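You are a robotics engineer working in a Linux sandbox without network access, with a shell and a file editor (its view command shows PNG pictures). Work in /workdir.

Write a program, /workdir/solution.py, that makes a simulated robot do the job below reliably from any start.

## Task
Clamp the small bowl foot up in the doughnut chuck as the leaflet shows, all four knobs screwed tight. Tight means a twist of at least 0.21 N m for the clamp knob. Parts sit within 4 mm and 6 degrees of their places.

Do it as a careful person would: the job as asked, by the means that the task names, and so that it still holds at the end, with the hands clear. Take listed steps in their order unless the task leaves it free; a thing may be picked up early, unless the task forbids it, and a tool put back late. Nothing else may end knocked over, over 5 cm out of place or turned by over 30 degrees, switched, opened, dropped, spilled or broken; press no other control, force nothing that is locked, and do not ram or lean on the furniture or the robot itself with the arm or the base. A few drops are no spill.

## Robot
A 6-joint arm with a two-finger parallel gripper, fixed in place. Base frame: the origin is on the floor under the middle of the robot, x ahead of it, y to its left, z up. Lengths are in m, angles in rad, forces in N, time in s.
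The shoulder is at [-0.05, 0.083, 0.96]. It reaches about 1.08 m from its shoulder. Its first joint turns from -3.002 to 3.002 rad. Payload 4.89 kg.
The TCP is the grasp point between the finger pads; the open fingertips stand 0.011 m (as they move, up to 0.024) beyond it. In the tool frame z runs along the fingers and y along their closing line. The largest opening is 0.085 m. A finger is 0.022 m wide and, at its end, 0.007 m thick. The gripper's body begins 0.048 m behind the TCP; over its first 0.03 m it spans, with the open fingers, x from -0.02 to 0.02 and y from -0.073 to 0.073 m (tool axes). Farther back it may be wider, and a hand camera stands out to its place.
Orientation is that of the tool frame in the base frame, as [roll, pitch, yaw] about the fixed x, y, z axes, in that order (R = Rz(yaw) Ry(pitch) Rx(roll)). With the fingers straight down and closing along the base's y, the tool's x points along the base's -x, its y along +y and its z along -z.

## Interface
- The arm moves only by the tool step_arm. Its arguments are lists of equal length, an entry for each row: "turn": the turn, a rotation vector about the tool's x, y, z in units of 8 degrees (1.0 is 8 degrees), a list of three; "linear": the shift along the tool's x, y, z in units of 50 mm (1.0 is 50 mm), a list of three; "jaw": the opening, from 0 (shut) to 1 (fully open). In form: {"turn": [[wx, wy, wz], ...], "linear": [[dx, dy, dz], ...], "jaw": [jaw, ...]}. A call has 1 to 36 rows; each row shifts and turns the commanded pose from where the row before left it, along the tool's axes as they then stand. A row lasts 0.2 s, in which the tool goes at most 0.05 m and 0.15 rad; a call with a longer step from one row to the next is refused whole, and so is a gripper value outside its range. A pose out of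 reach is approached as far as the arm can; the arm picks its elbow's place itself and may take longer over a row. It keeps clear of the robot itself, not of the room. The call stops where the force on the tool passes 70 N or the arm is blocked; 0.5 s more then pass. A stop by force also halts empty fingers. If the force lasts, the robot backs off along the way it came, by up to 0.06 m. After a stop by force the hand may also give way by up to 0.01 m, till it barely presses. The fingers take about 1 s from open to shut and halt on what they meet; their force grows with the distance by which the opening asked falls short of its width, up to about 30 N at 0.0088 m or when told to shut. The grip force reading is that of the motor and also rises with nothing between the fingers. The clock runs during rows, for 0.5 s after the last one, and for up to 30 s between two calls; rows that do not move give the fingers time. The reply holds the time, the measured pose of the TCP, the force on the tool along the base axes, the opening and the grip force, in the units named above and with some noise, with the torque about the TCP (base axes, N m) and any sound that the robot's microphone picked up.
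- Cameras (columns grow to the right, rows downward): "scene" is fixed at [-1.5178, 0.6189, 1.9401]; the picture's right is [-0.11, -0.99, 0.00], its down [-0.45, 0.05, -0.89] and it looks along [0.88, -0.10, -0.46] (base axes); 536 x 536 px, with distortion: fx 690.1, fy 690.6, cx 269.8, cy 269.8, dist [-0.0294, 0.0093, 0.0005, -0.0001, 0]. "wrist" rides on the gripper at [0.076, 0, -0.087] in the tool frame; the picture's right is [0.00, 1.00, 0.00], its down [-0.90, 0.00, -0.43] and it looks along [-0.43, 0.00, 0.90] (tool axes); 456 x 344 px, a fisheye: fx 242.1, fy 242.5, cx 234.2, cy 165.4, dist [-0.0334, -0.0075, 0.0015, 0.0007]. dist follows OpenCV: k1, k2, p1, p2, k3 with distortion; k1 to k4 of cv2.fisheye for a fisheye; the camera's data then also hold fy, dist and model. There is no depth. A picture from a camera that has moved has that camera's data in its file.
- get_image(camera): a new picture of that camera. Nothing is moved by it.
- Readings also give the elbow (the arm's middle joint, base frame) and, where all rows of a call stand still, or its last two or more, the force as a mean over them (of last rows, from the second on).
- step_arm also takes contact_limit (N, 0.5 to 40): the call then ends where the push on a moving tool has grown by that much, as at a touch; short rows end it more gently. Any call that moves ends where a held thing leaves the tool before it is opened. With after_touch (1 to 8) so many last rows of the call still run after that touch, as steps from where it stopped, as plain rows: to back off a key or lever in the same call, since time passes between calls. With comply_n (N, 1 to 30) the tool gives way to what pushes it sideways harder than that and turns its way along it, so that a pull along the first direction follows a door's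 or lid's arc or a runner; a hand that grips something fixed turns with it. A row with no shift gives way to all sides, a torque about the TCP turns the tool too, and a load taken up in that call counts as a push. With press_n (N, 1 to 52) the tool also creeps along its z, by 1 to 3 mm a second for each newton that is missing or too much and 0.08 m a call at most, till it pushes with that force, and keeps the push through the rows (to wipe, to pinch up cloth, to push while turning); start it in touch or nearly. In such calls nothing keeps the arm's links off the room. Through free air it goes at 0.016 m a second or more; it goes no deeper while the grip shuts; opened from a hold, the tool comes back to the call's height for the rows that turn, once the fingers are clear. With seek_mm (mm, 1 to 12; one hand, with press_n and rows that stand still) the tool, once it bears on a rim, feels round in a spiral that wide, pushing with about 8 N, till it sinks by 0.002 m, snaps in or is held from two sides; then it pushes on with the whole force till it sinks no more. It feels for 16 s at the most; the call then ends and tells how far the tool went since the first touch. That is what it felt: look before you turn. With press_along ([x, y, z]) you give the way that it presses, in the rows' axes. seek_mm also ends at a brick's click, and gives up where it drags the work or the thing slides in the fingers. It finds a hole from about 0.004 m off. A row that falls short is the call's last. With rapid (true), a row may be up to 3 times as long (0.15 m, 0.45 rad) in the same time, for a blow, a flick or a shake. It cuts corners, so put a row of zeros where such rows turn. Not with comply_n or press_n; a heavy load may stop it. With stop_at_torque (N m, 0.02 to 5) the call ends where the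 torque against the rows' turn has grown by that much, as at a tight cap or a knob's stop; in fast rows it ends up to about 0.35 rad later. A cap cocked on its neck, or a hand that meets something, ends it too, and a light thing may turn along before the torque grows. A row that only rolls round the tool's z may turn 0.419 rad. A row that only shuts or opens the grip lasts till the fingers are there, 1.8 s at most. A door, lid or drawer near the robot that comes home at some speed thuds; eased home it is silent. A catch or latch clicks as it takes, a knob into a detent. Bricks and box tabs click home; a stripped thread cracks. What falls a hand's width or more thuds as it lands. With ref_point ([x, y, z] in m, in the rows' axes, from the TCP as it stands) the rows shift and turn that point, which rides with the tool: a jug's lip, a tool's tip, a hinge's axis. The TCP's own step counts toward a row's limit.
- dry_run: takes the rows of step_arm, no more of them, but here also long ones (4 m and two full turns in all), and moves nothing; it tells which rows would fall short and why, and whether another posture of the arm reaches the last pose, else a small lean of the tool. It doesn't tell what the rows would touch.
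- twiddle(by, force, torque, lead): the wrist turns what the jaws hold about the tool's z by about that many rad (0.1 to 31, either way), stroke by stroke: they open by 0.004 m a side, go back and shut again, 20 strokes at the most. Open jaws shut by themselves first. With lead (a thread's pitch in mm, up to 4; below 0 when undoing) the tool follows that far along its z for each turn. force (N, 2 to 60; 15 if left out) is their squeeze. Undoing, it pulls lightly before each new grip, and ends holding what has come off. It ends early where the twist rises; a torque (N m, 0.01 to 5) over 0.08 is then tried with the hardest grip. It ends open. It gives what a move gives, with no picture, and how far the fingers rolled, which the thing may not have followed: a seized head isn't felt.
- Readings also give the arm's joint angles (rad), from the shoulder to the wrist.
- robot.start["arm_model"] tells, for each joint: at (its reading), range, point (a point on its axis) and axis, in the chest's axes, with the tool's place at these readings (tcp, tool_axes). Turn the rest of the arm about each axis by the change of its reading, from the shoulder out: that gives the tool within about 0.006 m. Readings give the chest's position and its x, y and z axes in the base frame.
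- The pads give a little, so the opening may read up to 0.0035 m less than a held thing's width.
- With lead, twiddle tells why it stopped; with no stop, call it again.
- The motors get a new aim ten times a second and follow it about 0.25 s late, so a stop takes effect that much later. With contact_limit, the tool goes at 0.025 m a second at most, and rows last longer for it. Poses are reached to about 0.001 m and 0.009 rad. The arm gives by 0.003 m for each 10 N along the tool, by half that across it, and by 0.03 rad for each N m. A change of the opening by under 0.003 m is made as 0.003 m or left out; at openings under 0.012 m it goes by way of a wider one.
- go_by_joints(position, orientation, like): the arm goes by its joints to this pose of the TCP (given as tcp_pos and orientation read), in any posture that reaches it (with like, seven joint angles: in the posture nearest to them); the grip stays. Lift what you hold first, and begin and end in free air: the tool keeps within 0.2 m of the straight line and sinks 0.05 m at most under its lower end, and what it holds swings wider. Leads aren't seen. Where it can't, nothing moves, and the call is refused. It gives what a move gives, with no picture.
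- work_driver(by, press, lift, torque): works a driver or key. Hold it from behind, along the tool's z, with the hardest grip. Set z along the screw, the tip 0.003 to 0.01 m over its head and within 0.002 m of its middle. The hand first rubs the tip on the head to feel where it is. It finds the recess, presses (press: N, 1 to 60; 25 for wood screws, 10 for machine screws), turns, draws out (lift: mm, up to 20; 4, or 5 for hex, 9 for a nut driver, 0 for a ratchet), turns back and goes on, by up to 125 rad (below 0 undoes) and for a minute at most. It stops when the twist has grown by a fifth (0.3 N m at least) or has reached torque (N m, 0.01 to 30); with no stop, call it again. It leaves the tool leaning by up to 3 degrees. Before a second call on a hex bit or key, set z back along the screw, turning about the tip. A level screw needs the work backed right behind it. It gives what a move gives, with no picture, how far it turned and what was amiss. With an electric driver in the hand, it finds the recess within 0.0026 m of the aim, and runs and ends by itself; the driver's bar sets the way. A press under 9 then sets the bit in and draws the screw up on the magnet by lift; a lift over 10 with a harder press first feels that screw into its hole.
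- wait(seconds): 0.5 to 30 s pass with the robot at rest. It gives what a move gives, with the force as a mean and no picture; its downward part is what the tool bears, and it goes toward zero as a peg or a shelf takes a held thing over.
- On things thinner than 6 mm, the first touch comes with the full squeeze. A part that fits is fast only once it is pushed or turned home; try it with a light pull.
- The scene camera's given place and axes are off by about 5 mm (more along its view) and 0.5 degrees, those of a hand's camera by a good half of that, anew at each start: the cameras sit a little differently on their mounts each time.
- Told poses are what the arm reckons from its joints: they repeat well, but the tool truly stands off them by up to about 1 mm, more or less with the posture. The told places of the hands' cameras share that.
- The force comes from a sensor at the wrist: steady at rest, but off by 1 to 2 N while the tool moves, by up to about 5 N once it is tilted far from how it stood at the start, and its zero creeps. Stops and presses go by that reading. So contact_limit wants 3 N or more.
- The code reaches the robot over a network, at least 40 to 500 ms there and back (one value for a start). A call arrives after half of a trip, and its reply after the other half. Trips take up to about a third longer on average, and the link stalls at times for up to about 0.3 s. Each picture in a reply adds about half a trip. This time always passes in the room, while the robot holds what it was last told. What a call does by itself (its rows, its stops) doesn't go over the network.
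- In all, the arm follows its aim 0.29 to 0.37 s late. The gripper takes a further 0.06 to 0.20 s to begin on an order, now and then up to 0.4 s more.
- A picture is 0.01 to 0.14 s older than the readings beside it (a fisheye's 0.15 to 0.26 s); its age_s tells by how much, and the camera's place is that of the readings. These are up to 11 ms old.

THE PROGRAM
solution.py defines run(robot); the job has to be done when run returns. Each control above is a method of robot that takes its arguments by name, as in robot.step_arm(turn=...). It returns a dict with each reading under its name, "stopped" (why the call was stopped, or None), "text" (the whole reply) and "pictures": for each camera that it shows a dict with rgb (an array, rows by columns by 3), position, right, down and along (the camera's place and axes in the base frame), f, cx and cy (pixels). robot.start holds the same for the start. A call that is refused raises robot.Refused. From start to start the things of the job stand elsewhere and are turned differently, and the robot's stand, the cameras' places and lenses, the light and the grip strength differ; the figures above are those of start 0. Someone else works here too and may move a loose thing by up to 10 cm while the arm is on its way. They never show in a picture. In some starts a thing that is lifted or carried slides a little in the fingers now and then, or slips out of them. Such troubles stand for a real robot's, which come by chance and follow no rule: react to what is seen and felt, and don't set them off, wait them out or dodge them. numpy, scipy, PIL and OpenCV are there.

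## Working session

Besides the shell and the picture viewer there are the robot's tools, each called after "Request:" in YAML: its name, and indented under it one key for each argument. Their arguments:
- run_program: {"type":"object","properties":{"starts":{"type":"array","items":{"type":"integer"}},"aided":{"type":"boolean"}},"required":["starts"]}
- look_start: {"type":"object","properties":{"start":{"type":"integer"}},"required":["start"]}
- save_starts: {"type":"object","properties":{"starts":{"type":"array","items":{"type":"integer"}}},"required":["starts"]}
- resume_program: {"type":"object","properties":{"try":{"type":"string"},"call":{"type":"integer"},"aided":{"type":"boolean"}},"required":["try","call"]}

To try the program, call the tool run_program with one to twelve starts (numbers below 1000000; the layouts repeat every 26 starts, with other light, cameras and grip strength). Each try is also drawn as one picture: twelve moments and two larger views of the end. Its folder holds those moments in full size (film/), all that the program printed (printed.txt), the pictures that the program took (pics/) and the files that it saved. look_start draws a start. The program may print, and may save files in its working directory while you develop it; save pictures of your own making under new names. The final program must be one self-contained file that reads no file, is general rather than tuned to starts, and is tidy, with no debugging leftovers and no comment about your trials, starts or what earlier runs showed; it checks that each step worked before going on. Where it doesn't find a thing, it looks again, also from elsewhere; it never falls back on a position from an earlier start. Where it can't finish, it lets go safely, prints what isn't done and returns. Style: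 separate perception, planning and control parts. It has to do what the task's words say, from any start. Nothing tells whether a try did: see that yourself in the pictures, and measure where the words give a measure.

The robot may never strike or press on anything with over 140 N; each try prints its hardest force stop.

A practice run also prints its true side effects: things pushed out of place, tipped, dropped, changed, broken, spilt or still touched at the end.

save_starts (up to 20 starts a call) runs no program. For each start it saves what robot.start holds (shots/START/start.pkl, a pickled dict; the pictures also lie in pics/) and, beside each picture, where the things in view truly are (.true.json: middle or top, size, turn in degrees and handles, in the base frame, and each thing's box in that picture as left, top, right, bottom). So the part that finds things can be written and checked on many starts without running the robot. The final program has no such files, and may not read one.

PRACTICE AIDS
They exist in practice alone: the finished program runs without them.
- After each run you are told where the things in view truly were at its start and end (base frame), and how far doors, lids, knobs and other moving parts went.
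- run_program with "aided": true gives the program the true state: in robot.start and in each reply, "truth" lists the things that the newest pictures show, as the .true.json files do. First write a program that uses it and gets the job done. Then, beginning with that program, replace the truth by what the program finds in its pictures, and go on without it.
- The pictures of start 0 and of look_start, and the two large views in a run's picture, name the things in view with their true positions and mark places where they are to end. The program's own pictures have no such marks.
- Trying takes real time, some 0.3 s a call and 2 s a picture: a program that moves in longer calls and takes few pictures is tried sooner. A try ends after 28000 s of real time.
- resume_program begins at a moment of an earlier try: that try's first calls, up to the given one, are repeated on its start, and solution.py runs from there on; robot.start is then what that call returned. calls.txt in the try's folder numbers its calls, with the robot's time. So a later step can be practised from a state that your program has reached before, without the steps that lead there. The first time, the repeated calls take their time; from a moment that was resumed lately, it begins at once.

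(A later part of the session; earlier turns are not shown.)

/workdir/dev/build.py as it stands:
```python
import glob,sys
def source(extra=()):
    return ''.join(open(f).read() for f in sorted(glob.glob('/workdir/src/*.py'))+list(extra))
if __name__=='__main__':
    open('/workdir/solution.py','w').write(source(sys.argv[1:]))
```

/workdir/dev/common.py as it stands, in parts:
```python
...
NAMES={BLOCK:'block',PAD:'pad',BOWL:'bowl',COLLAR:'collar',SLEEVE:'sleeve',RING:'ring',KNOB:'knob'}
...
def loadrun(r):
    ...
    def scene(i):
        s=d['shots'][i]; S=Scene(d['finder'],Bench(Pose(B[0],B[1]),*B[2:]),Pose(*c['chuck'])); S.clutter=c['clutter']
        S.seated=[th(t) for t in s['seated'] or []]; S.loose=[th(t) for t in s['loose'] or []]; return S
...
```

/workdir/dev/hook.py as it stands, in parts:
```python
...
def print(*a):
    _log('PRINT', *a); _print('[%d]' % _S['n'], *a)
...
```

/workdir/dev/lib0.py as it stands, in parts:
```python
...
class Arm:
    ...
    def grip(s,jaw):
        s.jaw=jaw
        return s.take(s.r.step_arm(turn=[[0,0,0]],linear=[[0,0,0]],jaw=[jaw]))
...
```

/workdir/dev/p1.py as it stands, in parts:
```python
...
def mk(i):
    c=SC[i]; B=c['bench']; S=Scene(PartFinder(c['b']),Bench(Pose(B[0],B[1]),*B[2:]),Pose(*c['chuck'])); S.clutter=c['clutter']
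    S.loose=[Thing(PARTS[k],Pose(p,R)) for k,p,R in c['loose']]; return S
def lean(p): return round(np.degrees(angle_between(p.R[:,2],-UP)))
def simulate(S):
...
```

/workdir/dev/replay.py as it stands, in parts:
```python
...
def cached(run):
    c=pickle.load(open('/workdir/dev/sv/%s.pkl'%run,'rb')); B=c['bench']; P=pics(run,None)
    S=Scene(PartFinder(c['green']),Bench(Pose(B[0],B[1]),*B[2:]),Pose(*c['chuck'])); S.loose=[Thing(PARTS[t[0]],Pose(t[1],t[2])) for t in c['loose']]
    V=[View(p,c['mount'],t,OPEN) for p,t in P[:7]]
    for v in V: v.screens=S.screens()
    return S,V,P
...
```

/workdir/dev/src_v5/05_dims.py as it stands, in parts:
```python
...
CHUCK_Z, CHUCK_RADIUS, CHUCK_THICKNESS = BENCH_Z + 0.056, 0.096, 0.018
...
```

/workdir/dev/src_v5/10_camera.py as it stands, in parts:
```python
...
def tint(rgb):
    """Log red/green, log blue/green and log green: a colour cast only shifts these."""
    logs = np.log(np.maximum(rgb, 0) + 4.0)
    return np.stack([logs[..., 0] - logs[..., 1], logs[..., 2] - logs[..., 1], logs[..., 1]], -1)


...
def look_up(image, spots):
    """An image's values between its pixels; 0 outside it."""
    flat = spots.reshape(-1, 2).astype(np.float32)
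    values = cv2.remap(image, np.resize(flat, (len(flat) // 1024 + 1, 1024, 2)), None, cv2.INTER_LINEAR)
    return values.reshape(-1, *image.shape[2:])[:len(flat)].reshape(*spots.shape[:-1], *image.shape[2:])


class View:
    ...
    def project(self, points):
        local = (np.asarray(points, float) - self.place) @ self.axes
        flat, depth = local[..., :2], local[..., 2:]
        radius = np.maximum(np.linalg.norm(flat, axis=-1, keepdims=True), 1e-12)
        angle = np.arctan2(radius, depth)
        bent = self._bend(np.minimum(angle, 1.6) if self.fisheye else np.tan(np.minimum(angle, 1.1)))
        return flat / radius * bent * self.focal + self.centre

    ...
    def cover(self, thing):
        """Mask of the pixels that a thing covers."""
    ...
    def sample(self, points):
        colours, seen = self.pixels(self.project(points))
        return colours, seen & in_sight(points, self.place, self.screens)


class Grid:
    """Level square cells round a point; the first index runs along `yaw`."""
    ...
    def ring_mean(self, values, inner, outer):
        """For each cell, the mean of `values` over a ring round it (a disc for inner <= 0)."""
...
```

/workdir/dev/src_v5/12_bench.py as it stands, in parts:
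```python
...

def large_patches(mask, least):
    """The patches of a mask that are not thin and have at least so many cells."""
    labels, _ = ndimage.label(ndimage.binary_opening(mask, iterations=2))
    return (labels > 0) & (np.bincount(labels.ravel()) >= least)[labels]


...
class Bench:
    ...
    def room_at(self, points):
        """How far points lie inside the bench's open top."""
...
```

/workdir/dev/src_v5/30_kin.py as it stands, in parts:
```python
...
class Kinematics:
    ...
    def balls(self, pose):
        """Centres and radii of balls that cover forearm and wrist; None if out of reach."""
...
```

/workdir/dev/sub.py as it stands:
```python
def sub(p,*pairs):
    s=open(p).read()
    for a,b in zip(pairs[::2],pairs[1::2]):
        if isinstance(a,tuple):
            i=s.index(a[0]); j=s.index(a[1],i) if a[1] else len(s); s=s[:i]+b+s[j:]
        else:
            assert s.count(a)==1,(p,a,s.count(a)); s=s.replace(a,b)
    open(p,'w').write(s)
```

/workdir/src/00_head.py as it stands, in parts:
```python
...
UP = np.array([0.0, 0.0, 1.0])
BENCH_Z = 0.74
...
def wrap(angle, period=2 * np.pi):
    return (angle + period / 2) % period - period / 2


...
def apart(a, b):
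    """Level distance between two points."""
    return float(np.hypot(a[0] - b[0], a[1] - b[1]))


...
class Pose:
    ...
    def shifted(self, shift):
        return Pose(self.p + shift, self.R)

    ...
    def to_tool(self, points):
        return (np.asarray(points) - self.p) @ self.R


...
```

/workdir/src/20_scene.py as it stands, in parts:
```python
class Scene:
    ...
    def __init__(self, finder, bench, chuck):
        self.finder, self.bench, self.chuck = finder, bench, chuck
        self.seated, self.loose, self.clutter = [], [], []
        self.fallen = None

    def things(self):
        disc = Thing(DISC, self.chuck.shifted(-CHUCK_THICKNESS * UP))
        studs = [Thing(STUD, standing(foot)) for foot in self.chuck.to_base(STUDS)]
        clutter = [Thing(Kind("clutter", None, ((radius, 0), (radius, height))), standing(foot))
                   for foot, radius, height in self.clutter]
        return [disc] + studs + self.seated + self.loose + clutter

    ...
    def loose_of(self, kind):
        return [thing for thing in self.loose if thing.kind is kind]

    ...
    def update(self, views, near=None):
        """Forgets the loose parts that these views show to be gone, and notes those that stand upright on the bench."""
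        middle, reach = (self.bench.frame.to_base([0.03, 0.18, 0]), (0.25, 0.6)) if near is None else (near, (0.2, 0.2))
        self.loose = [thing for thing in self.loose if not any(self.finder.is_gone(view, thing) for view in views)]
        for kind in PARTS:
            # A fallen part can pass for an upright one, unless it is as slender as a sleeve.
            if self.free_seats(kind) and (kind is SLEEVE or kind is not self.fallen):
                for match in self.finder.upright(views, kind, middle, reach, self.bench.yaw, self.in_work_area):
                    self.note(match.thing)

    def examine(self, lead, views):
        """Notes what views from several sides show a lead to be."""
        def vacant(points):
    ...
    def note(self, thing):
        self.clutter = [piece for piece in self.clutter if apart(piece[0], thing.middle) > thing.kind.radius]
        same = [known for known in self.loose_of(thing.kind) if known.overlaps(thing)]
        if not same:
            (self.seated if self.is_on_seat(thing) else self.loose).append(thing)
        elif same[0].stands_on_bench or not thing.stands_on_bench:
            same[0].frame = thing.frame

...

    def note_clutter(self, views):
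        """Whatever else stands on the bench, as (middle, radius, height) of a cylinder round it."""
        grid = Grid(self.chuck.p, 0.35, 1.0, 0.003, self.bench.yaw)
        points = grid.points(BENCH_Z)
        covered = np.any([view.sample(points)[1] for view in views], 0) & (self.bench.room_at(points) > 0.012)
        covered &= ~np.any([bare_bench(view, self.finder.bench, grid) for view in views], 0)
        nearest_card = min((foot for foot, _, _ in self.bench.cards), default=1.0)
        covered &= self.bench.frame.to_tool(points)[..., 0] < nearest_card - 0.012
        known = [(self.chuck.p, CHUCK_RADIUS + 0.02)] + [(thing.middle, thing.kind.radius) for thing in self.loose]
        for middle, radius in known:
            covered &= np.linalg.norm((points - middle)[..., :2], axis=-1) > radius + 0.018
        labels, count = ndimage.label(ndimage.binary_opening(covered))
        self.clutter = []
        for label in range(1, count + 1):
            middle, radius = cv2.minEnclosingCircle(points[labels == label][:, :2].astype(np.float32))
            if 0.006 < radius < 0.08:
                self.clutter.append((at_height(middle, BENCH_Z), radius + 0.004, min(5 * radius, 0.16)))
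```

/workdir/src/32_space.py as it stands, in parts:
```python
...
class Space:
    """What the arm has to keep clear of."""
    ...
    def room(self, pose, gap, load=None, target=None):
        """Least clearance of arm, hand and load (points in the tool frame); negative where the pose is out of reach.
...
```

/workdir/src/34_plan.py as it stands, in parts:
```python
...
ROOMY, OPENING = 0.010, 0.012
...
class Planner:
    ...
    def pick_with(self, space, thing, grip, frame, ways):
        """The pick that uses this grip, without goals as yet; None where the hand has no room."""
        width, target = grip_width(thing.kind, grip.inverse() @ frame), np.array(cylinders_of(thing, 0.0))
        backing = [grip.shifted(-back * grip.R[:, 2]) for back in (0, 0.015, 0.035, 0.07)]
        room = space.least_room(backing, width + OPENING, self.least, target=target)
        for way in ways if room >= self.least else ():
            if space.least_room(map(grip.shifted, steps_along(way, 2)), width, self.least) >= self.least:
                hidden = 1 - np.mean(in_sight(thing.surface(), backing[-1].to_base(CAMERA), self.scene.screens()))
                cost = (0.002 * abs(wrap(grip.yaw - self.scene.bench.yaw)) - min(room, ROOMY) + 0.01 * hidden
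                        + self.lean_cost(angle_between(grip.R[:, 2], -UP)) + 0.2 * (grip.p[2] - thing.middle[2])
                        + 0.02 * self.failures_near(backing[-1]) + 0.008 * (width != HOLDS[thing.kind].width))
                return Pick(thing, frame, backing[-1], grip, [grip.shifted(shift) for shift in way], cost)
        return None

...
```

View /workdir/view/c5.png

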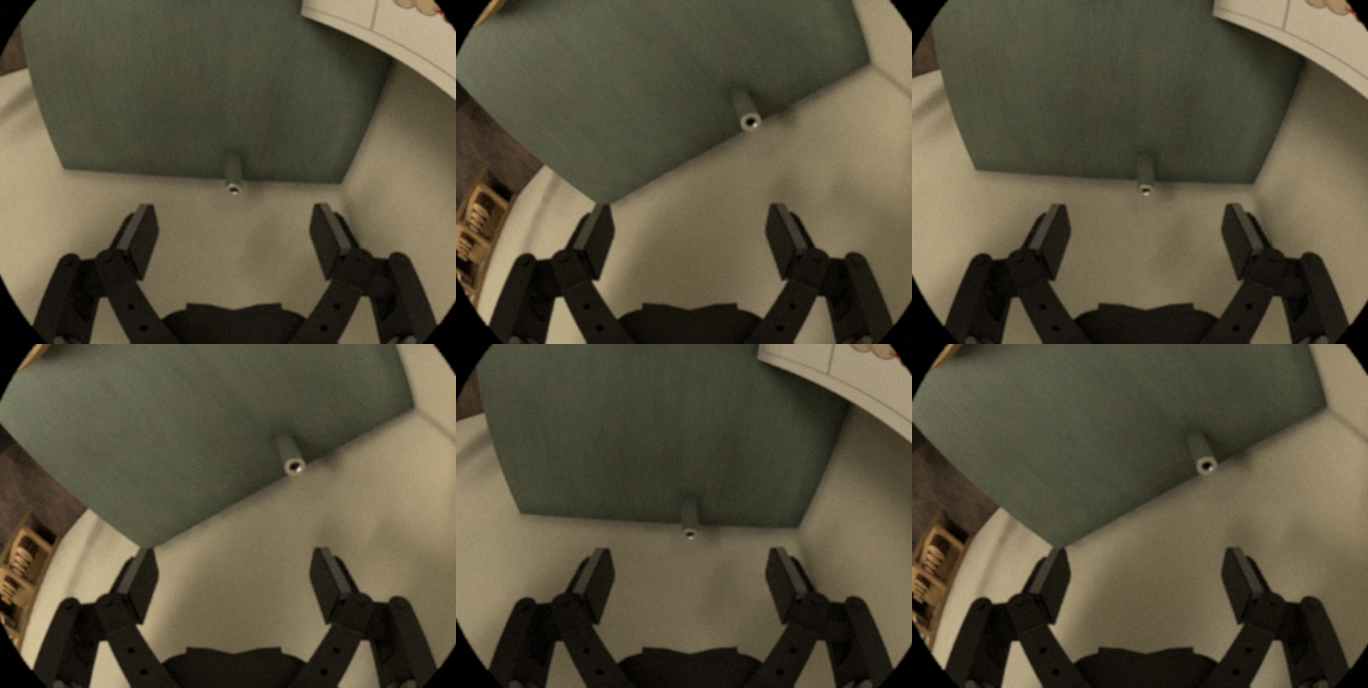

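```bash
cd /workdir && export OMP_NUM_THREADS=1 OPENBLAS_NUM_THREADS=1 && python3 - <<'E'
exec(open('dev/sub.py').read())
sub('src/12_bench.py',
'''def large_patches(''','''def plain_bench(view, bench, grid):
    """Cells near the camera that look like the bench round them, whose tint drifts with the light."""
    points = grid.points(BENCH_Z)
    colours, seen = view.sample(points)
    shade = tint(cv2.blur(colours, (3, 3))) - bench
    green = seen & (np.linalg.norm(shade[..., :2], axis=-1) < 0.1)
    around = grid.ring_mean(shade * green[..., None], 0, 0.04) / (grid.ring_mean(green, 0, 0.04)[..., None] + 0.01)
    near = np.linalg.norm(points - view.place, axis=-1) < 0.6
    return green & near & (np.linalg.norm((shade - around) * [1, 1, 0.1], axis=-1) < 0.06)


def large_patches(''')
sub('src/20_scene.py',
"""        self.seated, self.loose, self.clutter = [], [], []
""","""        self.seated, self.loose, self.clutter = [], [], []
        self.grid = Grid(chuck.p, 0.35, 1.0, 0.003, bench.yaw)
        self.cluttered = np.zeros(self.grid.shape, bool)
""",
"""                    self.note(match.thing)

""","""                    self.note(match.thing)
        self.thin_clutter(views)

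""",
"""        self.clutter = [piece for piece in self.clutter if apart(piece[0], thing.middle) > thing.kind.radius]
""","",
"""            self.fallen = None

    def is_on_seat""","""            self.fallen = None
            self.thin_clutter([])

    def is_on_seat""",
("    def note_clutter(self, views):","            middle, radius = cv2.minEnclosingCircle"),
'''    def note_clutter(self, views):
        """Marks the cells of the bench on which something other than the job's things stands."""
        points = self.grid.points(BENCH_Z)
        for view in views:
            known = np.any([view.cover(thing) for thing in self.things()], 0).astype(np.float32)
            hidden = look_up(cv2.dilate(known, np.ones((11, 11))), view.project(points)) > 0
            self.cluttered |= view.sample(points)[1] & ~hidden & (np.linalg.norm(points - view.place, axis=-1) < 0.6)
        nearest_card = min((foot for foot, _, _ in self.bench.cards), default=1.0)
        self.cluttered &= self.bench.frame.to_tool(points)[..., 0] < nearest_card - 0.012
        self.cluttered &= self.bench.room_at(points) > 0.012
        self.thin_clutter(views)

    def thin_clutter(self, views):
        """Clears the cells that look bare or lie by a known thing; each patch that is left gets a cylinder round it."""
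        points = self.grid.points(BENCH_Z)
        for view in views if self.cluttered.any() else ():
            self.cluttered &= ~plain_bench(view, self.finder.bench, self.grid)
        known = [(self.chuck.p, CHUCK_RADIUS + 0.02)] + [(thing.middle, thing.kind.radius) for thing in self.loose]
        for middle, radius in known:
            self.cluttered &= np.linalg.norm((points - middle)[..., :2], axis=-1) > radius + 0.018
        labels, count = ndimage.label(ndimage.binary_opening(self.cluttered))
        self.clutter = []
        for label in range(1, count + 1):
''')
E
sed -n 98,130p src/20_scene.py
cat > dev/c6.py <<'E'
src=open('/workdir/dev/replay.py').read().split("if __name__")[0]; exec(src)
import os
runs=sorted(os.path.basename(r)[:-4] for r in glob.glob('/workdir/dev/sv/*.pkl'))[int(sys.argv[1])::2]
for run in runs:
    S,V,P=cached(run); B=S.bench; t0=time.time(); S.note_clutter(V[1:]); t1=time.time(); S.thin_clutter(V[:1]); t2=time.time(); S.cluttered[:]=0; S.clutter=[]; S.note_clutter(V[1:])
    C=[(*np.round(B.frame.to_tool(c[0])[:2],2).tolist(),round(c[1],3)) for c in S.clutter]
    print(run,int(run.split('start')[1])%26,'%.1f %.2f'%(t1-t0,t2-t1),[c for c in C if c[1]<0.59],'|',[c for c in C if 0.59<=c[1]<0.8],flush=True)
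E
(python3 dev/c6.py 0 > /tmp/c2a.txt &  python3 dev/c6.py 1 > /tmp/c2b.txt; wait); cat /tmp/c2a.txt /tmp/c2b.txt | sort | cut -c1-210
```

```text
        if not all(thing.stands_on_bench for thing in self.loose_of(kind)):
            self.fallen = kind
        self.loose = [thing for thing in self.loose if thing.kind is not kind]

    def note_clutter(self, views):
        """Marks the cells of the bench on which something other than the job's things stands."""
        points = self.grid.points(BENCH_Z)
        for view in views:
            known = np.any([view.cover(thing) for thing in self.things()], 0).astype(np.float32)
            hidden = look_up(cv2.dilate(known, np.ones((11, 11))), view.project(points)) > 0
            self.cluttered |= view.sample(points)[1] & ~hidden & (np.linalg.norm(points - view.place, axis=-1) < 0.6)
        nearest_card = min((foot for foot, _, _ in self.bench.cards), default=1.0)
        self.cluttered &= self.bench.frame.to_tool(points)[..., 0] < nearest_card - 0.012
        self.cluttered &= self.bench.room_at(points) > 0.012
        self.thin_clutter(views)

    def thin_clutter(self, views):
        """Clears the cells that look bare or lie by a known thing; each patch that is left gets a cylinder round it."""
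        points = self.grid.points(BENCH_Z)
        for view in views if self.cluttered.any() else ():
            self.cluttered &= ~plain_bench(view, self.finder.bench, self.grid)
        known = [(self.chuck.p, CHUCK_RADIUS + 0.02)] + [(thing.middle, thing.kind.radius) for thing in self.loose]
        for middle, radius in known:
            self.cluttered &= np.linalg.norm((points - middle)[..., :2], axis=-1) > radius + 0.018
        labels, count = ndimage.label(ndimage.binary_opening(self.cluttered))
        self.clutter = []
        for label in range(1, count + 1):
            middle, radius = cv2.minEnclosingCircle(points[labels == label][:, :2].astype(np.float32))
            if 0.006 < radius < 0.08:
                self.clutter.append((at_height(middle, BENCH_Z), radius + 0.004, min(5 * radius, 0.16)))
022_start52 0 0.9 0.15 [(-0.17, -0.3, 0.019)] | [(-0.12, 0.68, 0.01), (-0.1, 0.74, 0.025), (-0.09, 0.62, 0.021), (-0.02, 0.67, 0.019), (-0.0, 0.73, 0.02), (0.08, 0.66, 0.065)]
022_start53 1 0.9 0.14 [] | [(-0.11, 0.68, 0.013), (-0.1, 0.74, 0.026), (-0.08, 0.62, 0.02), (-0.02, 0.67, 0.019), (0.01, 0.73, 0.019), (0.08, 0.66, 0.065)]
022_start54 2 0.8 0.15 [] | [(-0.11, 0.68, 0.012), (-0.09, 0.74, 0.024), (-0.08, 0.62, 0.019), (-0.02, 0.67, 0.019), (0.01, 0.73, 0.018), (0.08, 0.66, 0.065)]
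022_start55 3 0.8 0.14 [] | [(-0.11, 0.68, 0.013), (-0.1, 0.74, 0.026), (-0.08, 0.62, 0.022), (-0.02, 0.67, 0.019), (0.0, 0.73, 0.02), (0.08, 0.66, 0.065)]
023_start56 4 0.9 0.14 [] | [(-0.12, 0.68, 0.013), (-0.1, 0.74, 0.026), (-0.09, 0.62, 0.021), (-0.03, 0.67, 0.018), (0.0, 0.73, 0.019), (0.08, 0.66, 0.065)]
023_start57 5 0.8 0.15 [] | [(-0.11, 0.68, 0.01), (-0.1, 0.74, 0.026), (-0.08, 0.62, 0.02), (-0.02, 0.67, 0.019), (0.01, 0.73, 0.02), (0.08, 0.66, 0.065)]
023_start58 6 0.8 0.14 [] | [(-0.11, 0.68, 0.012), (-0.1, 0.74, 0.025), (-0.08, 0.62, 0.021), (-0.02, 0.67, 0.019), (0.0, 0.73, 0.02), (0.08, 0.66, 0.065)]
023_start59 7 0.8 0.14 [] | [(-0.12, 0.68, 0.012), (-0.1, 0.74, 0.026), (-0.09, 0.62, 0.018), (-0.03, 0.67, 0.019), (-0.0, 0.73, 0.019), (0.08, 0.66, 0.065)]
023_start60 8 0.8 0.14 [] | [(-0.11, 0.69, 0.012), (-0.09, 0.74, 0.025), (-0.08, 0.62, 0.02), (-0.02, 0.67, 0.018), (0.01, 0.73, 0.018), (0.08, 0.66, 0.064)]
023_start61 9 0.8 0.15 [] | [(-0.09, 0.74, 0.024), (-0.08, 0.62, 0.02), (-0.02, 0.67, 0.018), (0.01, 0.73, 0.019), (0.09, 0.66, 0.065)]
023_start62 10 0.7 0.15 [] | [(-0.08, 0.62, 0.02), (-0.02, 0.67, 0.017), (0.07, 0.64, 0.039)]
023_start63 11 0.8 0.15 [] | [(-0.11, 0.68, 0.012), (-0.1, 0.74, 0.023), (-0.08, 0.62, 0.02), (-0.02, 0.67, 0.018), (0.0, 0.73, 0.019), (0.08, 0.66, 0.064)]
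024_start64 12 0.8 0.15 [] | [(-0.12, 0.68, 0.015), (-0.1, 0.74, 0.025), (-0.09, 0.62, 0.02), (-0.03, 0.67, 0.019), (-0.0, 0.74, 0.02), (0.08, 0.67, 0.066)]
024_start65 13 0.9 0.15 [] | [(-0.11, 0.68, 0.012), (-0.1, 0.74, 0.026), (-0.08, 0.62, 0.02), (-0.02, 0.67, 0.018), (0.0, 0.73, 0.019), (0.08, 0.66, 0.065)]
024_start66 14 0.9 0.15 [] | [(-0.11, 0.68, 0.015), (-0.1, 0.74, 0.026), (-0.08, 0.62, 0.021), (-0.02, 0.67, 0.018), (0.0, 0.73, 0.02), (0.08, 0.66, 0.066)]
024_start67 15 0.8 0.14 [] | [(-0.11, 0.68, 0.013), (-0.1, 0.74, 0.026), (-0.08, 0.62, 0.02), (-0.02, 0.67, 0.019), (0.0, 0.73, 0.019), (0.08, 0.66, 0.068)]
024_start68 16 0.8 0.15 [] | [(-0.12, 0.68, 0.01), (-0.1, 0.74, 0.024), (-0.09, 0.62, 0.019), (-0.02, 0.67, 0.019), (0.0, 0.73, 0.018), (0.08, 0.66, 0.065)]
024_start69 17 0.8 0.15 [] | [(-0.11, 0.68, 0.012), (-0.1, 0.74, 0.025), (-0.08, 0.62, 0.02), (-0.02, 0.67, 0.019), (0.0, 0.73, 0.018), (0.08, 0.66, 0.067)]
024_start70 18 0.8 0.13 [] | [(-0.12, 0.68, 0.012), (-0.1, 0.74, 0.025), (-0.09, 0.62, 0.02), (-0.03, 0.67, 0.019), (-0.0, 0.73, 0.019), (0.08, 0.66, 0.065)]
024_start71 19 0.8 0.12 [] | [(-0.11, 0.68, 0.012), (-0.1, 0.74, 0.026), (-0.08, 0.62, 0.019), (-0.02, 0.67, 0.019), (0.0, 0.73, 0.02), (0.08, 0.66, 0.064)]
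025_start88 10 0.7 0.14 [] | [(-0.11, 0.68, 0.015), (-0.09, 0.74, 0.025), (-0.08, 0.62, 0.021), (-0.01, 0.67, 0.019), (0.01, 0.73, 0.018), (0.09, 0.67, 0.073)]
025_start93 15 0.8 0.14 [] | [(-0.11, 0.68, 0.013), (-0.09, 0.74, 0.025), (-0.08, 0.62, 0.02), (-0.02, 0.67, 0.018), (0.01, 0.73, 0.019), (0.09, 0.66, 0.069)]
025_start95 17 0.8 0.14 [] | [(-0.11, 0.68, 0.012), (-0.1, 0.74, 0.025), (-0.08, 0.62, 0.021), (-0.02, 0.67, 0.019), (0.01, 0.73, 0.018), (0.08, 0.66, 0.067)]
025_start96 18 0.8 0.14 [] | [(-0.11, 0.68, 0.012), (-0.1, 0.74, 0.026), (-0.08, 0.62, 0.02), (-0.02, 0.67, 0.019), (0.0, 0.73, 0.019), (0.08, 0.66, 0.065)]
026_start104 0 0.9 0.15 [] | [(-0.12, 0.68, 0.012), (-0.1, 0.74, 0.026), (-0.08, 0.62, 0.021), (-0.02, 0.67, 0.019), (0.0, 0.73, 0.019), (0.08, 0.66, 0.066)]
026_start106 2 0.8 0.15 [] | [(-0.11, 0.68, 0.012), (-0.1, 0.74, 0.026), (-0.08, 0.62, 0.019), (-0.02, 0.67, 0.018), (0.0, 0.73, 0.02), (0.08, 0.66, 0.064)]
035_start164 8 0.8 0.16 [] | [(-0.11, 0.68, 0.013), (-0.09, 0.74, 0.025), (-0.08, 0.62, 0.021), (-0.02, 0.67, 0.018), (0.01, 0.73, 0.019), (0.09, 0.66, 0.066)]
035_start165 9 0.9 0.16 [] | [(-0.12, 0.68, 0.015), (-0.1, 0.74, 0.026), (-0.09, 0.62, 0.02), (-0.03, 0.67, 0.018), (0.0, 0.73, 0.019), (0.08, 0.66, 0.065)]
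035_start166 10 0.9 0.14 [] | [(-0.11, 0.68, 0.015), (-0.1, 0.74, 0.025), (-0.08, 0.62, 0.02), (-0.02, 0.67, 0.02), (0.0, 0.73, 0.019), (0.09, 0.67, 0.074)]
035_start167 11 0.8 0.15 [] | [(-0.11, 0.68, 0.012), (-0.1, 0.74, 0.025), (-0.08, 0.62, 0.018), (-0.02, 0.67, 0.019), (0.0, 0.73, 0.018), (0.08, 0.66, 0.065)]
035_start168 12 0.8 0.14 [] | [(-0.12, 0.68, 0.012), (-0.1, 0.74, 0.026), (-0.09, 0.62, 0.022), (-0.03, 0.67, 0.018), (-0.0, 0.73, 0.02), (0.08, 0.66, 0.065)]
035_start169 13 0.8 0.14 [] | [(-0.11, 0.68, 0.012), (-0.1, 0.74, 0.026), (-0.08, 0.62, 0.021), (-0.02, 0.67, 0.019), (0.0, 0.73, 0.019), (0.08, 0.66, 0.064)]
035_start170 14 0.8 0.14 [] | [(-0.11, 0.68, 0.012), (-0.1, 0.74, 0.025), (-0.08, 0.62, 0.018), (-0.02, 0.67, 0.019), (0.0, 0.73, 0.018), (0.08, 0.66, 0.066)]
035_start171 15 0.8 0.14 [] | [(-0.11, 0.68, 0.01), (-0.1, 0.74, 0.026), (-0.08, 0.62, 0.021), (-0.02, 0.67, 0.019), (0.0, 0.73, 0.019), (0.08, 0.66, 0.07)]
035_start172 16 0.9 0.14 [] | [(-0.12, 0.68, 0.01), (-0.1, 0.74, 0.025), (-0.09, 0.62, 0.021), (-0.03, 0.67, 0.019), (-0.0, 0.73, 0.02), (0.08, 0.66, 0.064)]
035_start173 17 0.8 0.15 [] | [(-0.11, 0.68, 0.012), (-0.09, 0.74, 0.025), (-0.08, 0.62, 0.021), (-0.02, 0.67, 0.019), (0.01, 0.73, 0.019), (0.08, 0.66, 0.068)]
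035_start174 18 0.8 0.14 [] | [(-0.12, 0.68, 0.012), (-0.1, 0.74, 0.026), (-0.09, 0.62, 0.018), (-0.02, 0.67, 0.019), (0.0, 0.73, 0.02), (0.08, 0.66, 0.067)]
035_start175 19 0.8 0.14 [] | [(-0.11, 0.68, 0.01), (-0.1, 0.74, 0.024), (-0.08, 0.62, 0.019), (-0.02, 0.67, 0.019), (0.0, 0.73, 0.018), (0.08, 0.66, 0.065)]
036_start176 20 0.8 0.14 [] | [(-0.12, 0.68, 0.012), (-0.1, 0.74, 0.026), (-0.09, 0.62, 0.021), (-0.03, 0.67, 0.019), (-0.0, 0.73, 0.019), (0.08, 0.66, 0.065)]
036_start177 21 0.8 0.14 [] | [(-0.11, 0.68, 0.012), (-0.1, 0.74, 0.026), (-0.08, 0.62, 0.019), (-0.02, 0.67, 0.018), (0.0, 0.73, 0.019), (0.08, 0.66, 0.064)]
036_start178 22 0.7 0.13 [] | [(-0.12, 0.68, 0.013), (-0.1, 0.74, 0.025), (-0.09, 0.62, 0.02), (-0.03, 0.67, 0.019), (0.0, 0.73, 0.019), (0.08, 0.66, 0.064)]
036_start179 23 0.8 0.15 [(-0.18, -0.36, 0.01)] | [(-0.12, 0.68, 0.012), (-0.1, 0.74, 0.026), (-0.09, 0.62, 0.021), (-0.02, 0.67, 0.018), (-0.0, 0.73, 0.02), (0.08, 0.66, 0.065)]
036_start180 24 0.8 0.14 [(-0.17, 0.33, 0.024)] | [(-0.12, 0.68, 0.015), (-0.1, 0.74, 0.025), (-0.09, 0.62, 0.021), (-0.03, 0.67, 0.019), (-0.0, 0.73, 0.018), (0.08, 0.66, 0.065)]
036_start181 25 0.8 0.15 [] | [(-0.12, 0.68, 0.012), (-0.1, 0.74, 0.025), (-0.09, 0.62, 0.019), (-0.03, 0.67, 0.019), (-0.0, 0.73, 0.019), (0.08, 0.66, 0.064)]
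036_start182 0 0.8 0.15 [] | [(-0.12, 0.68, 0.013), (-0.1, 0.74, 0.025), (-0.09, 0.62, 0.018), (-0.03, 0.67, 0.018), (-0.0, 0.73, 0.018), (0.08, 0.66, 0.065)]
036_start183 1 0.7 0.14 [(-0.18, -0.28, 0.01)] | [(-0.12, 0.68, 0.01), (-0.1, 0.74, 0.026), (-0.09, 0.62, 0.019), (-0.02, 0.67, 0.018), (0.0, 0.73, 0.019), (0.08, 0.66, 0.065)]
036_start184 2 0.8 0.14 [] | [(-0.12, 0.68, 0.013), (-0.1, 0.74, 0.026), (-0.08, 0.62, 0.019), (-0.02, 0.67, 0.018), (0.0, 0.73, 0.019), (0.08, 0.66, 0.065)]
036_start185 3 0.8 0.14 [] | [(-0.11, 0.68, 0.012), (-0.09, 0.74, 0.026), (-0.08, 0.62, 0.02), (-0.02, 0.67, 0.018), (0.01, 0.73, 0.018), (0.09, 0.66, 0.065)]
036_start186 4 0.9 0.15 [] | [(-0.11, 0.68, 0.01), (-0.09, 0.74, 0.025), (-0.08, 0.62, 0.019), (-0.02, 0.67, 0.019), (0.01, 0.73, 0.019), (0.09, 0.66, 0.065)]
036_start187 5 0.8 0.14 [] | [(-0.12, 0.68, 0.012), (-0.1, 0.74, 0.026), (-0.09, 0.62, 0.02), (-0.03, 0.67, 0.019), (-0.0, 0.73, 0.019), (0.08, 0.66, 0.065)]
037_start2600 0 0.9 0.15 [] | [(-0.11, 0.68, 0.013), (-0.1, 0.74, 0.025), (-0.08, 0.62, 0.021), (-0.02, 0.67, 0.019), (0.0, 0.73, 0.018), (0.08, 0.66, 0.065)]
037_start2601 1 0.8 0.14 [] | [(-0.11, 0.68, 0.012), (-0.1, 0.74, 0.025), (-0.08, 0.62, 0.019), (-0.02, 0.67, 0.018), (0.0, 0.73, 0.019), (0.08, 0.66, 0.065)]
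037_start2602 2 0.9 0.15 [] | [(-0.11, 0.68, 0.013), (-0.09, 0.75, 0.025), (-0.08, 0.62, 0.02), (-0.02, 0.67, 0.018), (0.01, 0.73, 0.019), (0.08, 0.66, 0.066)]
037_start2603 3 0.8 0.13 [] | [(-0.12, 0.68, 0.013), (-0.11, 0.74, 0.025), (-0.09, 0.62, 0.022), (-0.03, 0.67, 0.018), (-0.0, 0.73, 0.02), (0.07, 0.66, 0.066)]
037_start2604 4 0.9 0.16 [] | [(-0.11, 0.68, 0.01), (-0.1, 0.74, 0.025), (-0.08, 0.62, 0.019), (-0.02, 0.67, 0.018), (0.0, 0.73, 0.018), (0.08, 0.66, 0.064)]
037_start2605 5 0.9 0.16 [] | [(-0.12, 0.68, 0.013), (-0.1, 0.74, 0.025), (-0.09, 0.62, 0.021), (-0.03, 0.67, 0.019), (-0.0, 0.73, 0.019), (0.08, 0.66, 0.064)]
037_start2606 6 0.8 0.16 [] | [(-0.11, 0.68, 0.013), (-0.1, 0.74, 0.025), (-0.08, 0.62, 0.021), (-0.02, 0.67, 0.019), (0.0, 0.73, 0.018), (0.08, 0.66, 0.066)]
037_start2607 7 0.9 0.15 [] | [(-0.12, 0.68, 0.012), (-0.1, 0.74, 0.025), (-0.09, 0.62, 0.02), (-0.03, 0.67, 0.019), (0.0, 0.73, 0.019), (0.08, 0.66, 0.066)]
037_start2608 8 0.9 0.14 [] | [(-0.11, 0.68, 0.012), (-0.1, 0.74, 0.025), (-0.08, 0.62, 0.02), (-0.02, 0.67, 0.019), (0.01, 0.73, 0.019), (0.09, 0.66, 0.066)]
037_start2609 9 0.9 0.16 [] | [(-0.1, 0.75, 0.02), (-0.09, 0.73, 0.015), (-0.08, 0.62, 0.021), (-0.02, 0.67, 0.019), (0.0, 0.73, 0.019), (0.08, 0.66, 0.065)]
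037_start2610 10 0.9 0.16 [] | [(-0.11, 0.68, 0.015), (-0.09, 0.74, 0.026), (-0.08, 0.62, 0.021), (-0.02, 0.67, 0.02), (0.01, 0.73, 0.019), (0.09, 0.67, 0.074)]
037_start2611 11 0.8 0.14 [] | [(-0.11, 0.68, 0.01), (-0.1, 0.74, 0.025), (-0.08, 0.62, 0.02), (-0.02, 0.67, 0.019), (0.0, 0.73, 0.018), (0.08, 0.66, 0.065)]
```

```bash
cd /workdir && export OMP_NUM_THREADS=1 OPENBLAS_NUM_THREADS=1 && sed -i 's/if 0.006 < radius < 0.08:/if 0.006 < radius < 0.09:/' src/20_scene.py && cat > dev/c7.py <<'E'
src=open('/workdir/dev/replay.py').read().split("if __name__")[0]; exec(src)
import os
runs=sorted(os.path.basename(r)[:-4] for r in glob.glob('/workdir/dev/sv/03[56]*.pkl'))[int(sys.argv[1])::2]
for run in runs:
    S,V,P=cached(run); B=S.bench; S.note_clutter(V[1:]); d=loadrun(run)
    for i,s in enumerate(d['shots']):
        if s['tag'] in('take','search'): S.thin_clutter([d['view'](i)])
    C=[(*np.round(B.frame.to_tool(c[0])[:2],2).tolist(),round(c[1],3)) for c in S.clutter]
    print(run,[c for c in C if c[1]<0.59],'|',[c for c in C if 0.59<=c[1]<0.8],flush=True)
E
(python3 dev/c7.py 0 > /tmp/c2a.txt &  python3 dev/c7.py 1 > /tmp/c2b.txt; wait); cat /tmp/c2a.txt /tmp/c2b.txt | sort | cut -c1-190; cat dev/p1.py
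```

```text
035_start164 [] | [(-0.11, 0.68, 0.013), (-0.09, 0.74, 0.025), (-0.08, 0.62, 0.021), (-0.02, 0.67, 0.018), (0.01, 0.73, 0.019), (0.08, 0.66, 0.065)]
035_start165 [] | [(-0.12, 0.68, 0.013), (-0.1, 0.74, 0.026), (-0.08, 0.62, 0.019), (-0.03, 0.67, 0.018), (0.0, 0.74, 0.018), (0.08, 0.66, 0.064)]
035_start166 [] | [(-0.11, 0.68, 0.015), (-0.1, 0.74, 0.025), (-0.09, 0.63, 0.016), (-0.02, 0.67, 0.019), (0.0, 0.73, 0.019), (0.08, 0.67, 0.073)]
035_start167 [] | [(-0.1, 0.74, 0.025), (-0.09, 0.62, 0.013), (-0.02, 0.67, 0.019), (0.01, 0.73, 0.017), (0.07, 0.65, 0.052), (0.11, 0.71, 0.012)]
035_start168 [] | [(-0.1, 0.74, 0.026), (-0.09, 0.62, 0.022), (-0.03, 0.67, 0.018), (0.0, 0.74, 0.018), (0.06, 0.65, 0.043)]
035_start169 [] | [(-0.11, 0.68, 0.012), (-0.1, 0.73, 0.015), (-0.09, 0.75, 0.017), (-0.08, 0.62, 0.021), (-0.02, 0.67, 0.019), (0.0, 0.73, 0.018), (0.08, 0.66, 0.064)]
035_start170 [] | [(-0.11, 0.68, 0.012), (-0.1, 0.74, 0.025), (-0.08, 0.62, 0.017), (-0.02, 0.67, 0.018), (0.0, 0.73, 0.017), (0.07, 0.65, 0.053)]
035_start171 [] | [(-0.1, 0.73, 0.015), (-0.08, 0.62, 0.019), (-0.02, 0.67, 0.017), (0.0, 0.73, 0.018), (0.08, 0.66, 0.07)]
035_start172 [] | [(-0.12, 0.68, 0.01), (-0.1, 0.74, 0.024), (-0.09, 0.62, 0.02), (-0.03, 0.67, 0.018), (-0.0, 0.73, 0.018), (0.07, 0.66, 0.063)]
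035_start173 [] | [(-0.11, 0.68, 0.012), (-0.09, 0.74, 0.025), (-0.08, 0.62, 0.019), (-0.02, 0.67, 0.018), (0.01, 0.73, 0.019), (0.08, 0.66, 0.068)]
035_start174 [] | [(-0.1, 0.74, 0.026), (-0.09, 0.62, 0.018), (-0.02, 0.67, 0.018), (0.0, 0.73, 0.019), (0.08, 0.66, 0.058)]
035_start175 [] | [(-0.1, 0.74, 0.024), (-0.08, 0.62, 0.019), (-0.02, 0.67, 0.019), (0.0, 0.73, 0.017), (0.08, 0.66, 0.065)]
036_start176 [] | [(-0.1, 0.74, 0.019), (-0.09, 0.62, 0.018), (-0.03, 0.67, 0.016), (-0.0, 0.73, 0.018), (0.06, 0.64, 0.041)]
036_start177 [] | [(-0.11, 0.68, 0.012), (-0.1, 0.73, 0.016), (-0.09, 0.75, 0.016), (-0.08, 0.62, 0.018), (-0.02, 0.67, 0.018), (0.0, 0.73, 0.018), (0.08, 0.66, 0.063)]
036_start178 [] | [(-0.12, 0.68, 0.01), (-0.1, 0.74, 0.024), (-0.08, 0.62, 0.019), (-0.02, 0.67, 0.018), (0.0, 0.73, 0.018), (0.07, 0.66, 0.064)]
036_start179 [] | [(-0.1, 0.74, 0.026), (-0.08, 0.62, 0.021), (-0.02, 0.67, 0.017), (0.0, 0.73, 0.018), (0.07, 0.64, 0.043)]
036_start180 [] | [(-0.12, 0.68, 0.01), (-0.1, 0.74, 0.024), (-0.09, 0.62, 0.02), (-0.03, 0.67, 0.017), (-0.0, 0.73, 0.017), (0.08, 0.66, 0.064)]
036_start181 [] | [(-0.12, 0.68, 0.012), (-0.1, 0.74, 0.025), (-0.09, 0.62, 0.019), (-0.03, 0.67, 0.019), (-0.0, 0.73, 0.019), (0.08, 0.66, 0.064)]
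036_start182 [] | [(-0.12, 0.68, 0.012), (-0.1, 0.74, 0.025), (-0.09, 0.62, 0.018), (-0.03, 0.67, 0.018), (-0.0, 0.73, 0.017), (0.07, 0.67, 0.063)]
036_start183 [] | [(-0.1, 0.74, 0.026), (-0.08, 0.62, 0.018), (-0.02, 0.67, 0.018), (0.0, 0.73, 0.018), (0.08, 0.66, 0.064)]
036_start184 [] | [(-0.12, 0.68, 0.012), (-0.1, 0.74, 0.026), (-0.08, 0.62, 0.019), (-0.02, 0.67, 0.018), (0.0, 0.73, 0.019), (0.08, 0.66, 0.065)]
036_start185 [] | [(-0.09, 0.73, 0.014), (-0.09, 0.75, 0.01), (-0.08, 0.62, 0.017), (-0.02, 0.67, 0.017), (0.01, 0.73, 0.017), (0.07, 0.64, 0.036)]
036_start186 [] | [(-0.09, 0.74, 0.025), (-0.08, 0.62, 0.019), (-0.02, 0.67, 0.018), (0.01, 0.73, 0.018), (0.09, 0.66, 0.064)]
036_start187 [] | [(-0.12, 0.68, 0.01), (-0.1, 0.74, 0.024), (-0.09, 0.62, 0.02), (-0.02, 0.67, 0.018), (0.0, 0.74, 0.018), (0.06, 0.65, 0.047)]
exec(open('/workdir/dev/common.py').read())
import copy
try: SC=pickle.load(open('/workdir/dev/scenes.pkl','rb'))
except FileNotFoundError:
    SC=[]
    for r in RUNS:
        S=scene_of(loadc(r)); SC.append(dict(b=S.finder.bench,bench=(S.bench.frame.p,S.bench.frame.R,S.bench.low,S.bench.high,S.bench.cards),chuck=(S.chuck.p,S.chuck.R),loose=[(PARTS.index(t.kind),t.frame.p,t.frame.R) for t in S.loose],clutter=S.clutter))
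        print(r[-2:],np.round(S.bench.cards,2).tolist(),[(*np.round(S.bench.frame.to_tool(c[0])[:2],2).tolist(),round(c[1],3)) for c in S.clutter if S.bench.frame.to_tool(c[0])[1]<.68])
    pickle.dump(SC,open('/workdir/dev/scenes.pkl','wb'))
def mk(i):
    c=SC[i]; B=c['bench']; S=Scene(PartFinder(c['b']),Bench(Pose(B[0],B[1]),*B[2:]),Pose(*c['chuck'])); S.clutter=c['clutter']
    S.loose=[Thing(PARTS[k],Pose(p,R)) for k,p,R in c['loose']]; return S
def lean(p): return round(np.degrees(angle_between(p.R[:,2],-UP)))
def simulate(S):
    P=Planner(KIN,S); log=[]; pose=Pose.hand(at_height(S.chuck.p,1.0),S.bench.yaw)
    def do(pk):
        nonlocal pose
        k=pk.thing.kind; P.space().route(pose,pk.hover,pk.width+OPENING); S.loose.remove(pk.thing); held=pk.grip.inverse()@pk.frame
        g=P.best_goal(P.space(),k,held,pk.goals); end=(g@held.inverse()).shifted(UP*P.entry(k,g))
        P.space().route(pk.exits[-1],end,pk.width,Thing(k,held).surface()); pose=end
        (S.seated if pk.seats_it else S.loose).append(Thing(k,g))
        sl=apart(pk.exits[-1].p,pk.grip.p)
        if P.least<0 or lean(pk.grip) or sl>0 or not pk.seats_it: log.append('%s%s%d%s'%(NAMES[k],'' if pk.seats_it else '>',lean(pk.grip),'/s%d'%(sl*1000+.5) if sl>0 else '')+'!'*(P.least<0))
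    for _ in range(8):
        pk=P.early_shift()
        if not pk: break
        log.append('early'); do(pk)
    for k in PARTS:
        n=0
        while S.free_seats(k):
            n+=1
            try: pk=P.next_pick(k)
            except Trouble: pk=None
            if not pk or n>9: log.append('STUCK %s %s'%(NAMES[k],[np.round(S.bench.frame.to_tool(t.middle)[:2],3).tolist() for t in S.loose_of(k)])); break
            do(pk)
    return log
if __name__=='__main__':
  for i in [int(a) for a in sys.argv[1:]] or range(26):
    t0=time.time()
    try: log=simulate(mk(i))
    except Trouble as e: log=['TROUBLE',str(e)]
    print(i,'%.0fs'%(time.time()-t0),' '.join(log),flush=True)
```

```bash
cd /workdir && export OMP_NUM_THREADS=1 OPENBLAS_NUM_THREADS=1 && cat > dev/c8.py <<'E'
exec(open('/workdir/dev/replay.py').read().split("if __name__")[0])
exec(open('/workdir/dev/p1.py').read().split("if __name__")[0].split('\n',1)[1])
import os
runs=sorted((os.path.basename(r)[:-4] for r in glob.glob('/workdir/dev/sv/*.pkl')),key=lambda r:int(r.split('start')[1])%26)[int(sys.argv[1])::2]
for run in runs:
    S,V,P=cached(run); S.note_clutter(V[1:]); lay=int(run.split('start')[1])%26; t0=time.time()
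    for t in mk(lay).loose:
        if all(apart(t.middle,q.middle)>0.012 for q in S.loose_of(t.kind)): S.loose.append(t)
    S.thin_clutter([])
    try: log=simulate(S)
    except Trouble as e: log=['TROUBLE',str(e)]
    print('%02d'%lay,run,'%.0fs'%(time.time()-t0),' '.join(log),flush=True)
E
(timeout 570 python3 dev/c8.py 0 > /tmp/c2a.txt &  timeout 570 python3 dev/c8.py 1 > /tmp/c2b.txt; wait); cat /tmp/c2a.txt /tmp/c2b.txt | sort | cut -c1-190
```

```text
00 022_start52 22s early knob>0 early knob>12 bowl0/s20 sleeve12 sleeve24/s20
00 026_start104 23s early knob>0 early knob>12/s20 bowl0/s20 sleeve12 sleeve24/s20
00 036_start182 26s early knob>0 early knob>12 bowl0/s20 sleeve24/s20
00 037_start2600 23s early knob>0 early knob>12/s20 bowl0/s20 sleeve12 sleeve24/s20
01 022_start53 23s early knob>0 pad>12 sleeve12 sleeve24
01 036_start183 23s early knob>0 pad>12 sleeve12 sleeve24
01 037_start2601 31s early knob>0 pad>12 sleeve12 sleeve24
02 022_start54 20s bowl0/s20 ring0/s40
02 026_start106 20s bowl0/s20 ring0/s40
02 036_start184 20s bowl0/s20 ring0/s40
02 037_start2602 21s bowl0/s20 ring0/s40
03 022_start55 21s sleeve24 sleeve12 ring0/s20
03 036_start185 22s sleeve12 sleeve24 ring0/s20
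03 037_start2603 17s sleeve24 sleeve24 ring0/s20
04 023_start56 28s early knob>12 sleeve35
04 036_start186 24s early knob>12 sleeve24/s20
04 037_start2604 31s early knob>12 sleeve>35
05 023_start57 24s early knob>0 sleeve35
05 036_start187 23s early knob>0 sleeve35
05 037_start2605 22s early knob>0 sleeve35
06 023_start58 35s early knob>12 sleeve12
06 037_start2606 31s early knob>12 sleeve24
07 023_start59 20s early knob>0 block0/s20 sleeve12 sleeve12 sleeve12 ring0/s40
07 037_start2607 15s early knob>0 block0/s20 sleeve12 sleeve12 sleeve12 ring0/s40
08 023_start60 21s block12/s20 sleeve12 sleeve12 ring0/s40
08 035_start164 22s block12/s20 sleeve12 sleeve12 ring0/s40
08 037_start2608 20s block12/s20 sleeve12 sleeve12 ring0/s40
09 023_start61 27s block12/s20 sleeve12 ring0/s20
09 035_start165 27s block24 sleeve12 ring0/s20
09 037_start2609 31s block24 sleeve12 ring0/s20
10 023_start62 29s early knob>0 pad>35 sleeve12 sleeve24 sleeve12
10 025_start88 31s early knob>0 pad>35 sleeve12 sleeve24 sleeve12
10 035_start166 41s early knob>0 pad>35! bowl12 sleeve12 sleeve24 sleeve12
10 037_start2610 31s early knob>0 pad>35 sleeve12 sleeve24 sleeve12
11 023_start63 36s early knob>24/s20 sleeve12 ring0/s20
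11 035_start167 67s TROUBLE no clear way for the arm
11 037_start2611 63s TROUBLE no clear way for the arm
12 024_start64 28s block12 bowl0/s20 sleeve12
12 035_start168 25s block12 bowl0/s20 sleeve12
```

```bash
cd /workdir && export OMP_NUM_THREADS=1 OPENBLAS_NUM_THREADS=1 && sed -i 's/\[int(sys.argv\[1\])::2\]/[38+int(sys.argv[1])::2]/' dev/c8.py && (timeout 570 python3 dev/c8.py 0 > /tmp/c2a.txt &  timeout 570 python3 dev/c8.py 1 > /tmp/c2b.txt; wait); cat /tmp/c2a.txt /tmp/c2b.txt | sort | cut -c1-190
```

```text
12 024_start64 27s block12 bowl0/s20 sleeve12
13 024_start65 25s block12 sleeve12 ring0/s20
13 035_start169 23s block12 sleeve12 ring0/s20
14 024_start66 17s sleeve12 sleeve24
14 035_start170 20s sleeve24
15 024_start67 24s block>35 sleeve12 sleeve24 sleeve12 ring0/s20
15 025_start93 30s block>35 sleeve12 sleeve12 sleeve24 ring0/s20
15 035_start171 22s block>35 sleeve12 sleeve24 sleeve12 ring0/s20
16 024_start68 23s early knob>12/s20 early knob>0! block24 sleeve12 sleeve12
16 035_start172 24s early knob>12/s20 early knob>0 block24 sleeve12
17 024_start69 23s block>35 pad>12 sleeve12 sleeve24 sleeve24
17 025_start95 32s block>35 block12 pad>12 sleeve12 sleeve24 sleeve24
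17 035_start173 26s block>35 pad>12 sleeve12 sleeve24 sleeve24
18 024_start70 29s sleeve12 sleeve12! ring0/s40
18 025_start96 32s sleeve12 sleeve12! ring0/s40
18 035_start174 34s sleeve12 sleeve24! ring0/s40
19 024_start71 31s early knob>12 sleeve12 sleeve12 ring0/s40
19 035_start175 27s early knob>12 sleeve12 sleeve12 ring0/s40
20 036_start176 24s early knob>12 sleeve12 sleeve24
21 036_start177 25s early knob>0 bowl12 sleeve12 sleeve12
22 036_start178 21s early knob>12
23 036_start179 22s early knob>0 sleeve12
24 036_start180 19s early knob>0 sleeve12 sleeve12 sleeve24 ring0/s40
25 036_start181 24s block>35 sleeve12 sleeve12 ring0/s40
```

```bash
cd /workdir && export OMP_NUM_THREADS=1 OPENBLAS_NUM_THREADS=1 && cat > dev/c9.py <<'E'
exec(open('/workdir/dev/replay.py').read().split("if __name__")[0])
exec(open('/workdir/dev/p1.py').read().split("if __name__")[0].split('\n',1)[1])
run='037_start2611'
S,V,P=cached(run); S.note_clutter(V[1:])
for t in mk(11).loose:
    if all(apart(t.middle,q.middle)>0.012 for q in S.loose_of(t.kind)): S.loose.append(t)
B=S.bench
print([(NAMES[t.kind],np.round(B.frame.to_tool(t.middle)[:2],3).tolist()) for t in S.loose],B.cards)
r0=Space.route
def route(s,a,b,gap,load=None):
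    try: return r0(s,a,b,gap,load)
    except Trouble:
        for p in (a,b):
            print(np.round(B.frame.to_tool(p.p),3),'yaw',round(np.degrees(wrap(p.yaw-B.yaw))),'lean',lean(p),'z',np.round(p.R[:,2]@B.frame.R,2),'room',[round(s.room(p.shifted(UP*z),gap,load),4) for z in (0,.01,.02,.04,.06,.1,.15)],load is not None)
        raise
Space.route=route
try: print(simulate(S))
except Trouble as e: print(e)
E
python3 dev/c9.py
```

```text
[('block', [0.079, -0.252]), ('pad', [0.112, 0.478]), ('bowl', [-0.121, -0.208]), ('collar', [-0.063, 0.509]), ('sleeve', [-0.131, -0.324]), ('sleeve', [-0.012, -0.2]), ('sleeve', [-0.002, -0.273]), ('ring', [0.003, 0.189]), ('knob', [-0.153, 0.089]), ('knob', [-0.151, 0.333]), ('knob', [-0.079, -0.078]), ('knob', [0.183, 0.306]), ('sleeve', [0.118, -0.339])] [(np.float64(0.14000000000000004), np.float64(-0.16500000000000006), np.float64(0.265)), (np.float64(0.14500000000000007), np.float64(0.6400000000000001), np.float64(0.9350000000000002))]
[0.056 0.056 0.236] yaw 30 lean 0 z [ 0.  0. -1.] room [np.float64(0.0726), np.float64(0.0825), np.float64(0.0924), np.float64(0.1123), np.float64(0.1322), np.float64(0.149), np.float64(0.149)] False
[-0.132 -0.32   0.123] yaw -75 lean 0 z [ 0.  0. -1.] room [np.float64(0.0096), -0.01, -0.01, -0.01, -0.01, -0.01, -0.01] False
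no clear way for the arm
```

```bash
cd /workdir && export OMP_NUM_THREADS=1 OPENBLAS_NUM_THREADS=1 && python3 - <<'E'
exec(open('dev/sub.py').read())
sub('src/34_plan.py',
"""                cost = (0.002 * abs(wrap(grip.yaw - self.scene.bench.yaw)) - min(room, ROOMY) + 0.01 * hidden
""","""                at_limit = self.kinematics.balls(backing[-1].shifted(0.04 * UP)) is None
                cost = (0.002 * abs(wrap(grip.yaw - self.scene.bench.yaw)) - min(room, ROOMY)
                        + 0.01 * hidden + 0.01 * at_limit
""")
E
sed -i "s/\[38+int(sys.argv\[1\])::2\]/; runs=[r for r in runs if int(r.split('start')[1])%26 in (11,12,16,18,19,20)][int(sys.argv[1])::2]/" dev/c8.py && (timeout 570 python3 dev/c8.py 0 > /tmp/c2a.txt &  timeout 570 python3 dev/c8.py 1 > /tmp/c2b.txt; wait); cat /tmp/c2a.txt /tmp/c2b.txt | sort | cut -c1-190; awk 'length>120{print FILENAME": "FNR": "$0}' src/*.py
```

```text
11 023_start63 25s early knob>24/s20 sleeve12 sleeve12 ring0/s20
11 035_start167 29s early knob>24/s20 sleeve12 sleeve12 ring0/s20
11 037_start2611 21s early knob>24/s20 sleeve12 sleeve12 ring0/s20 knob>12
12 024_start64 22s block12 bowl0/s20 sleeve12
12 035_start168 20s block12 bowl0/s20 sleeve12
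16 024_start68 20s early knob>12/s20 early knob>0! block24 sleeve12 sleeve12
16 035_start172 22s early knob>12/s20 early knob>0 block24 sleeve12
18 024_start70 27s sleeve12 sleeve12! ring0/s40
18 025_start96 29s sleeve12 sleeve12! ring0/s40
18 035_start174 32s sleeve12 sleeve24! ring0/s40
19 024_start71 26s early knob>12 sleeve12 sleeve12 ring0/s40
19 035_start175 26s early knob>12 sleeve12 sleeve12 ring0/s40
20 036_start176 23s early knob>12 sleeve12 sleeve24
```

```bash
cd /workdir && python3 dev/build.py && cp -r src dev/src_v6 && cp solution.py dev/final_candidate_2.py && md5sum solution.py
```

```text
0eed6fec1e6ff308b3ae84191a7421aa  solution.py
```

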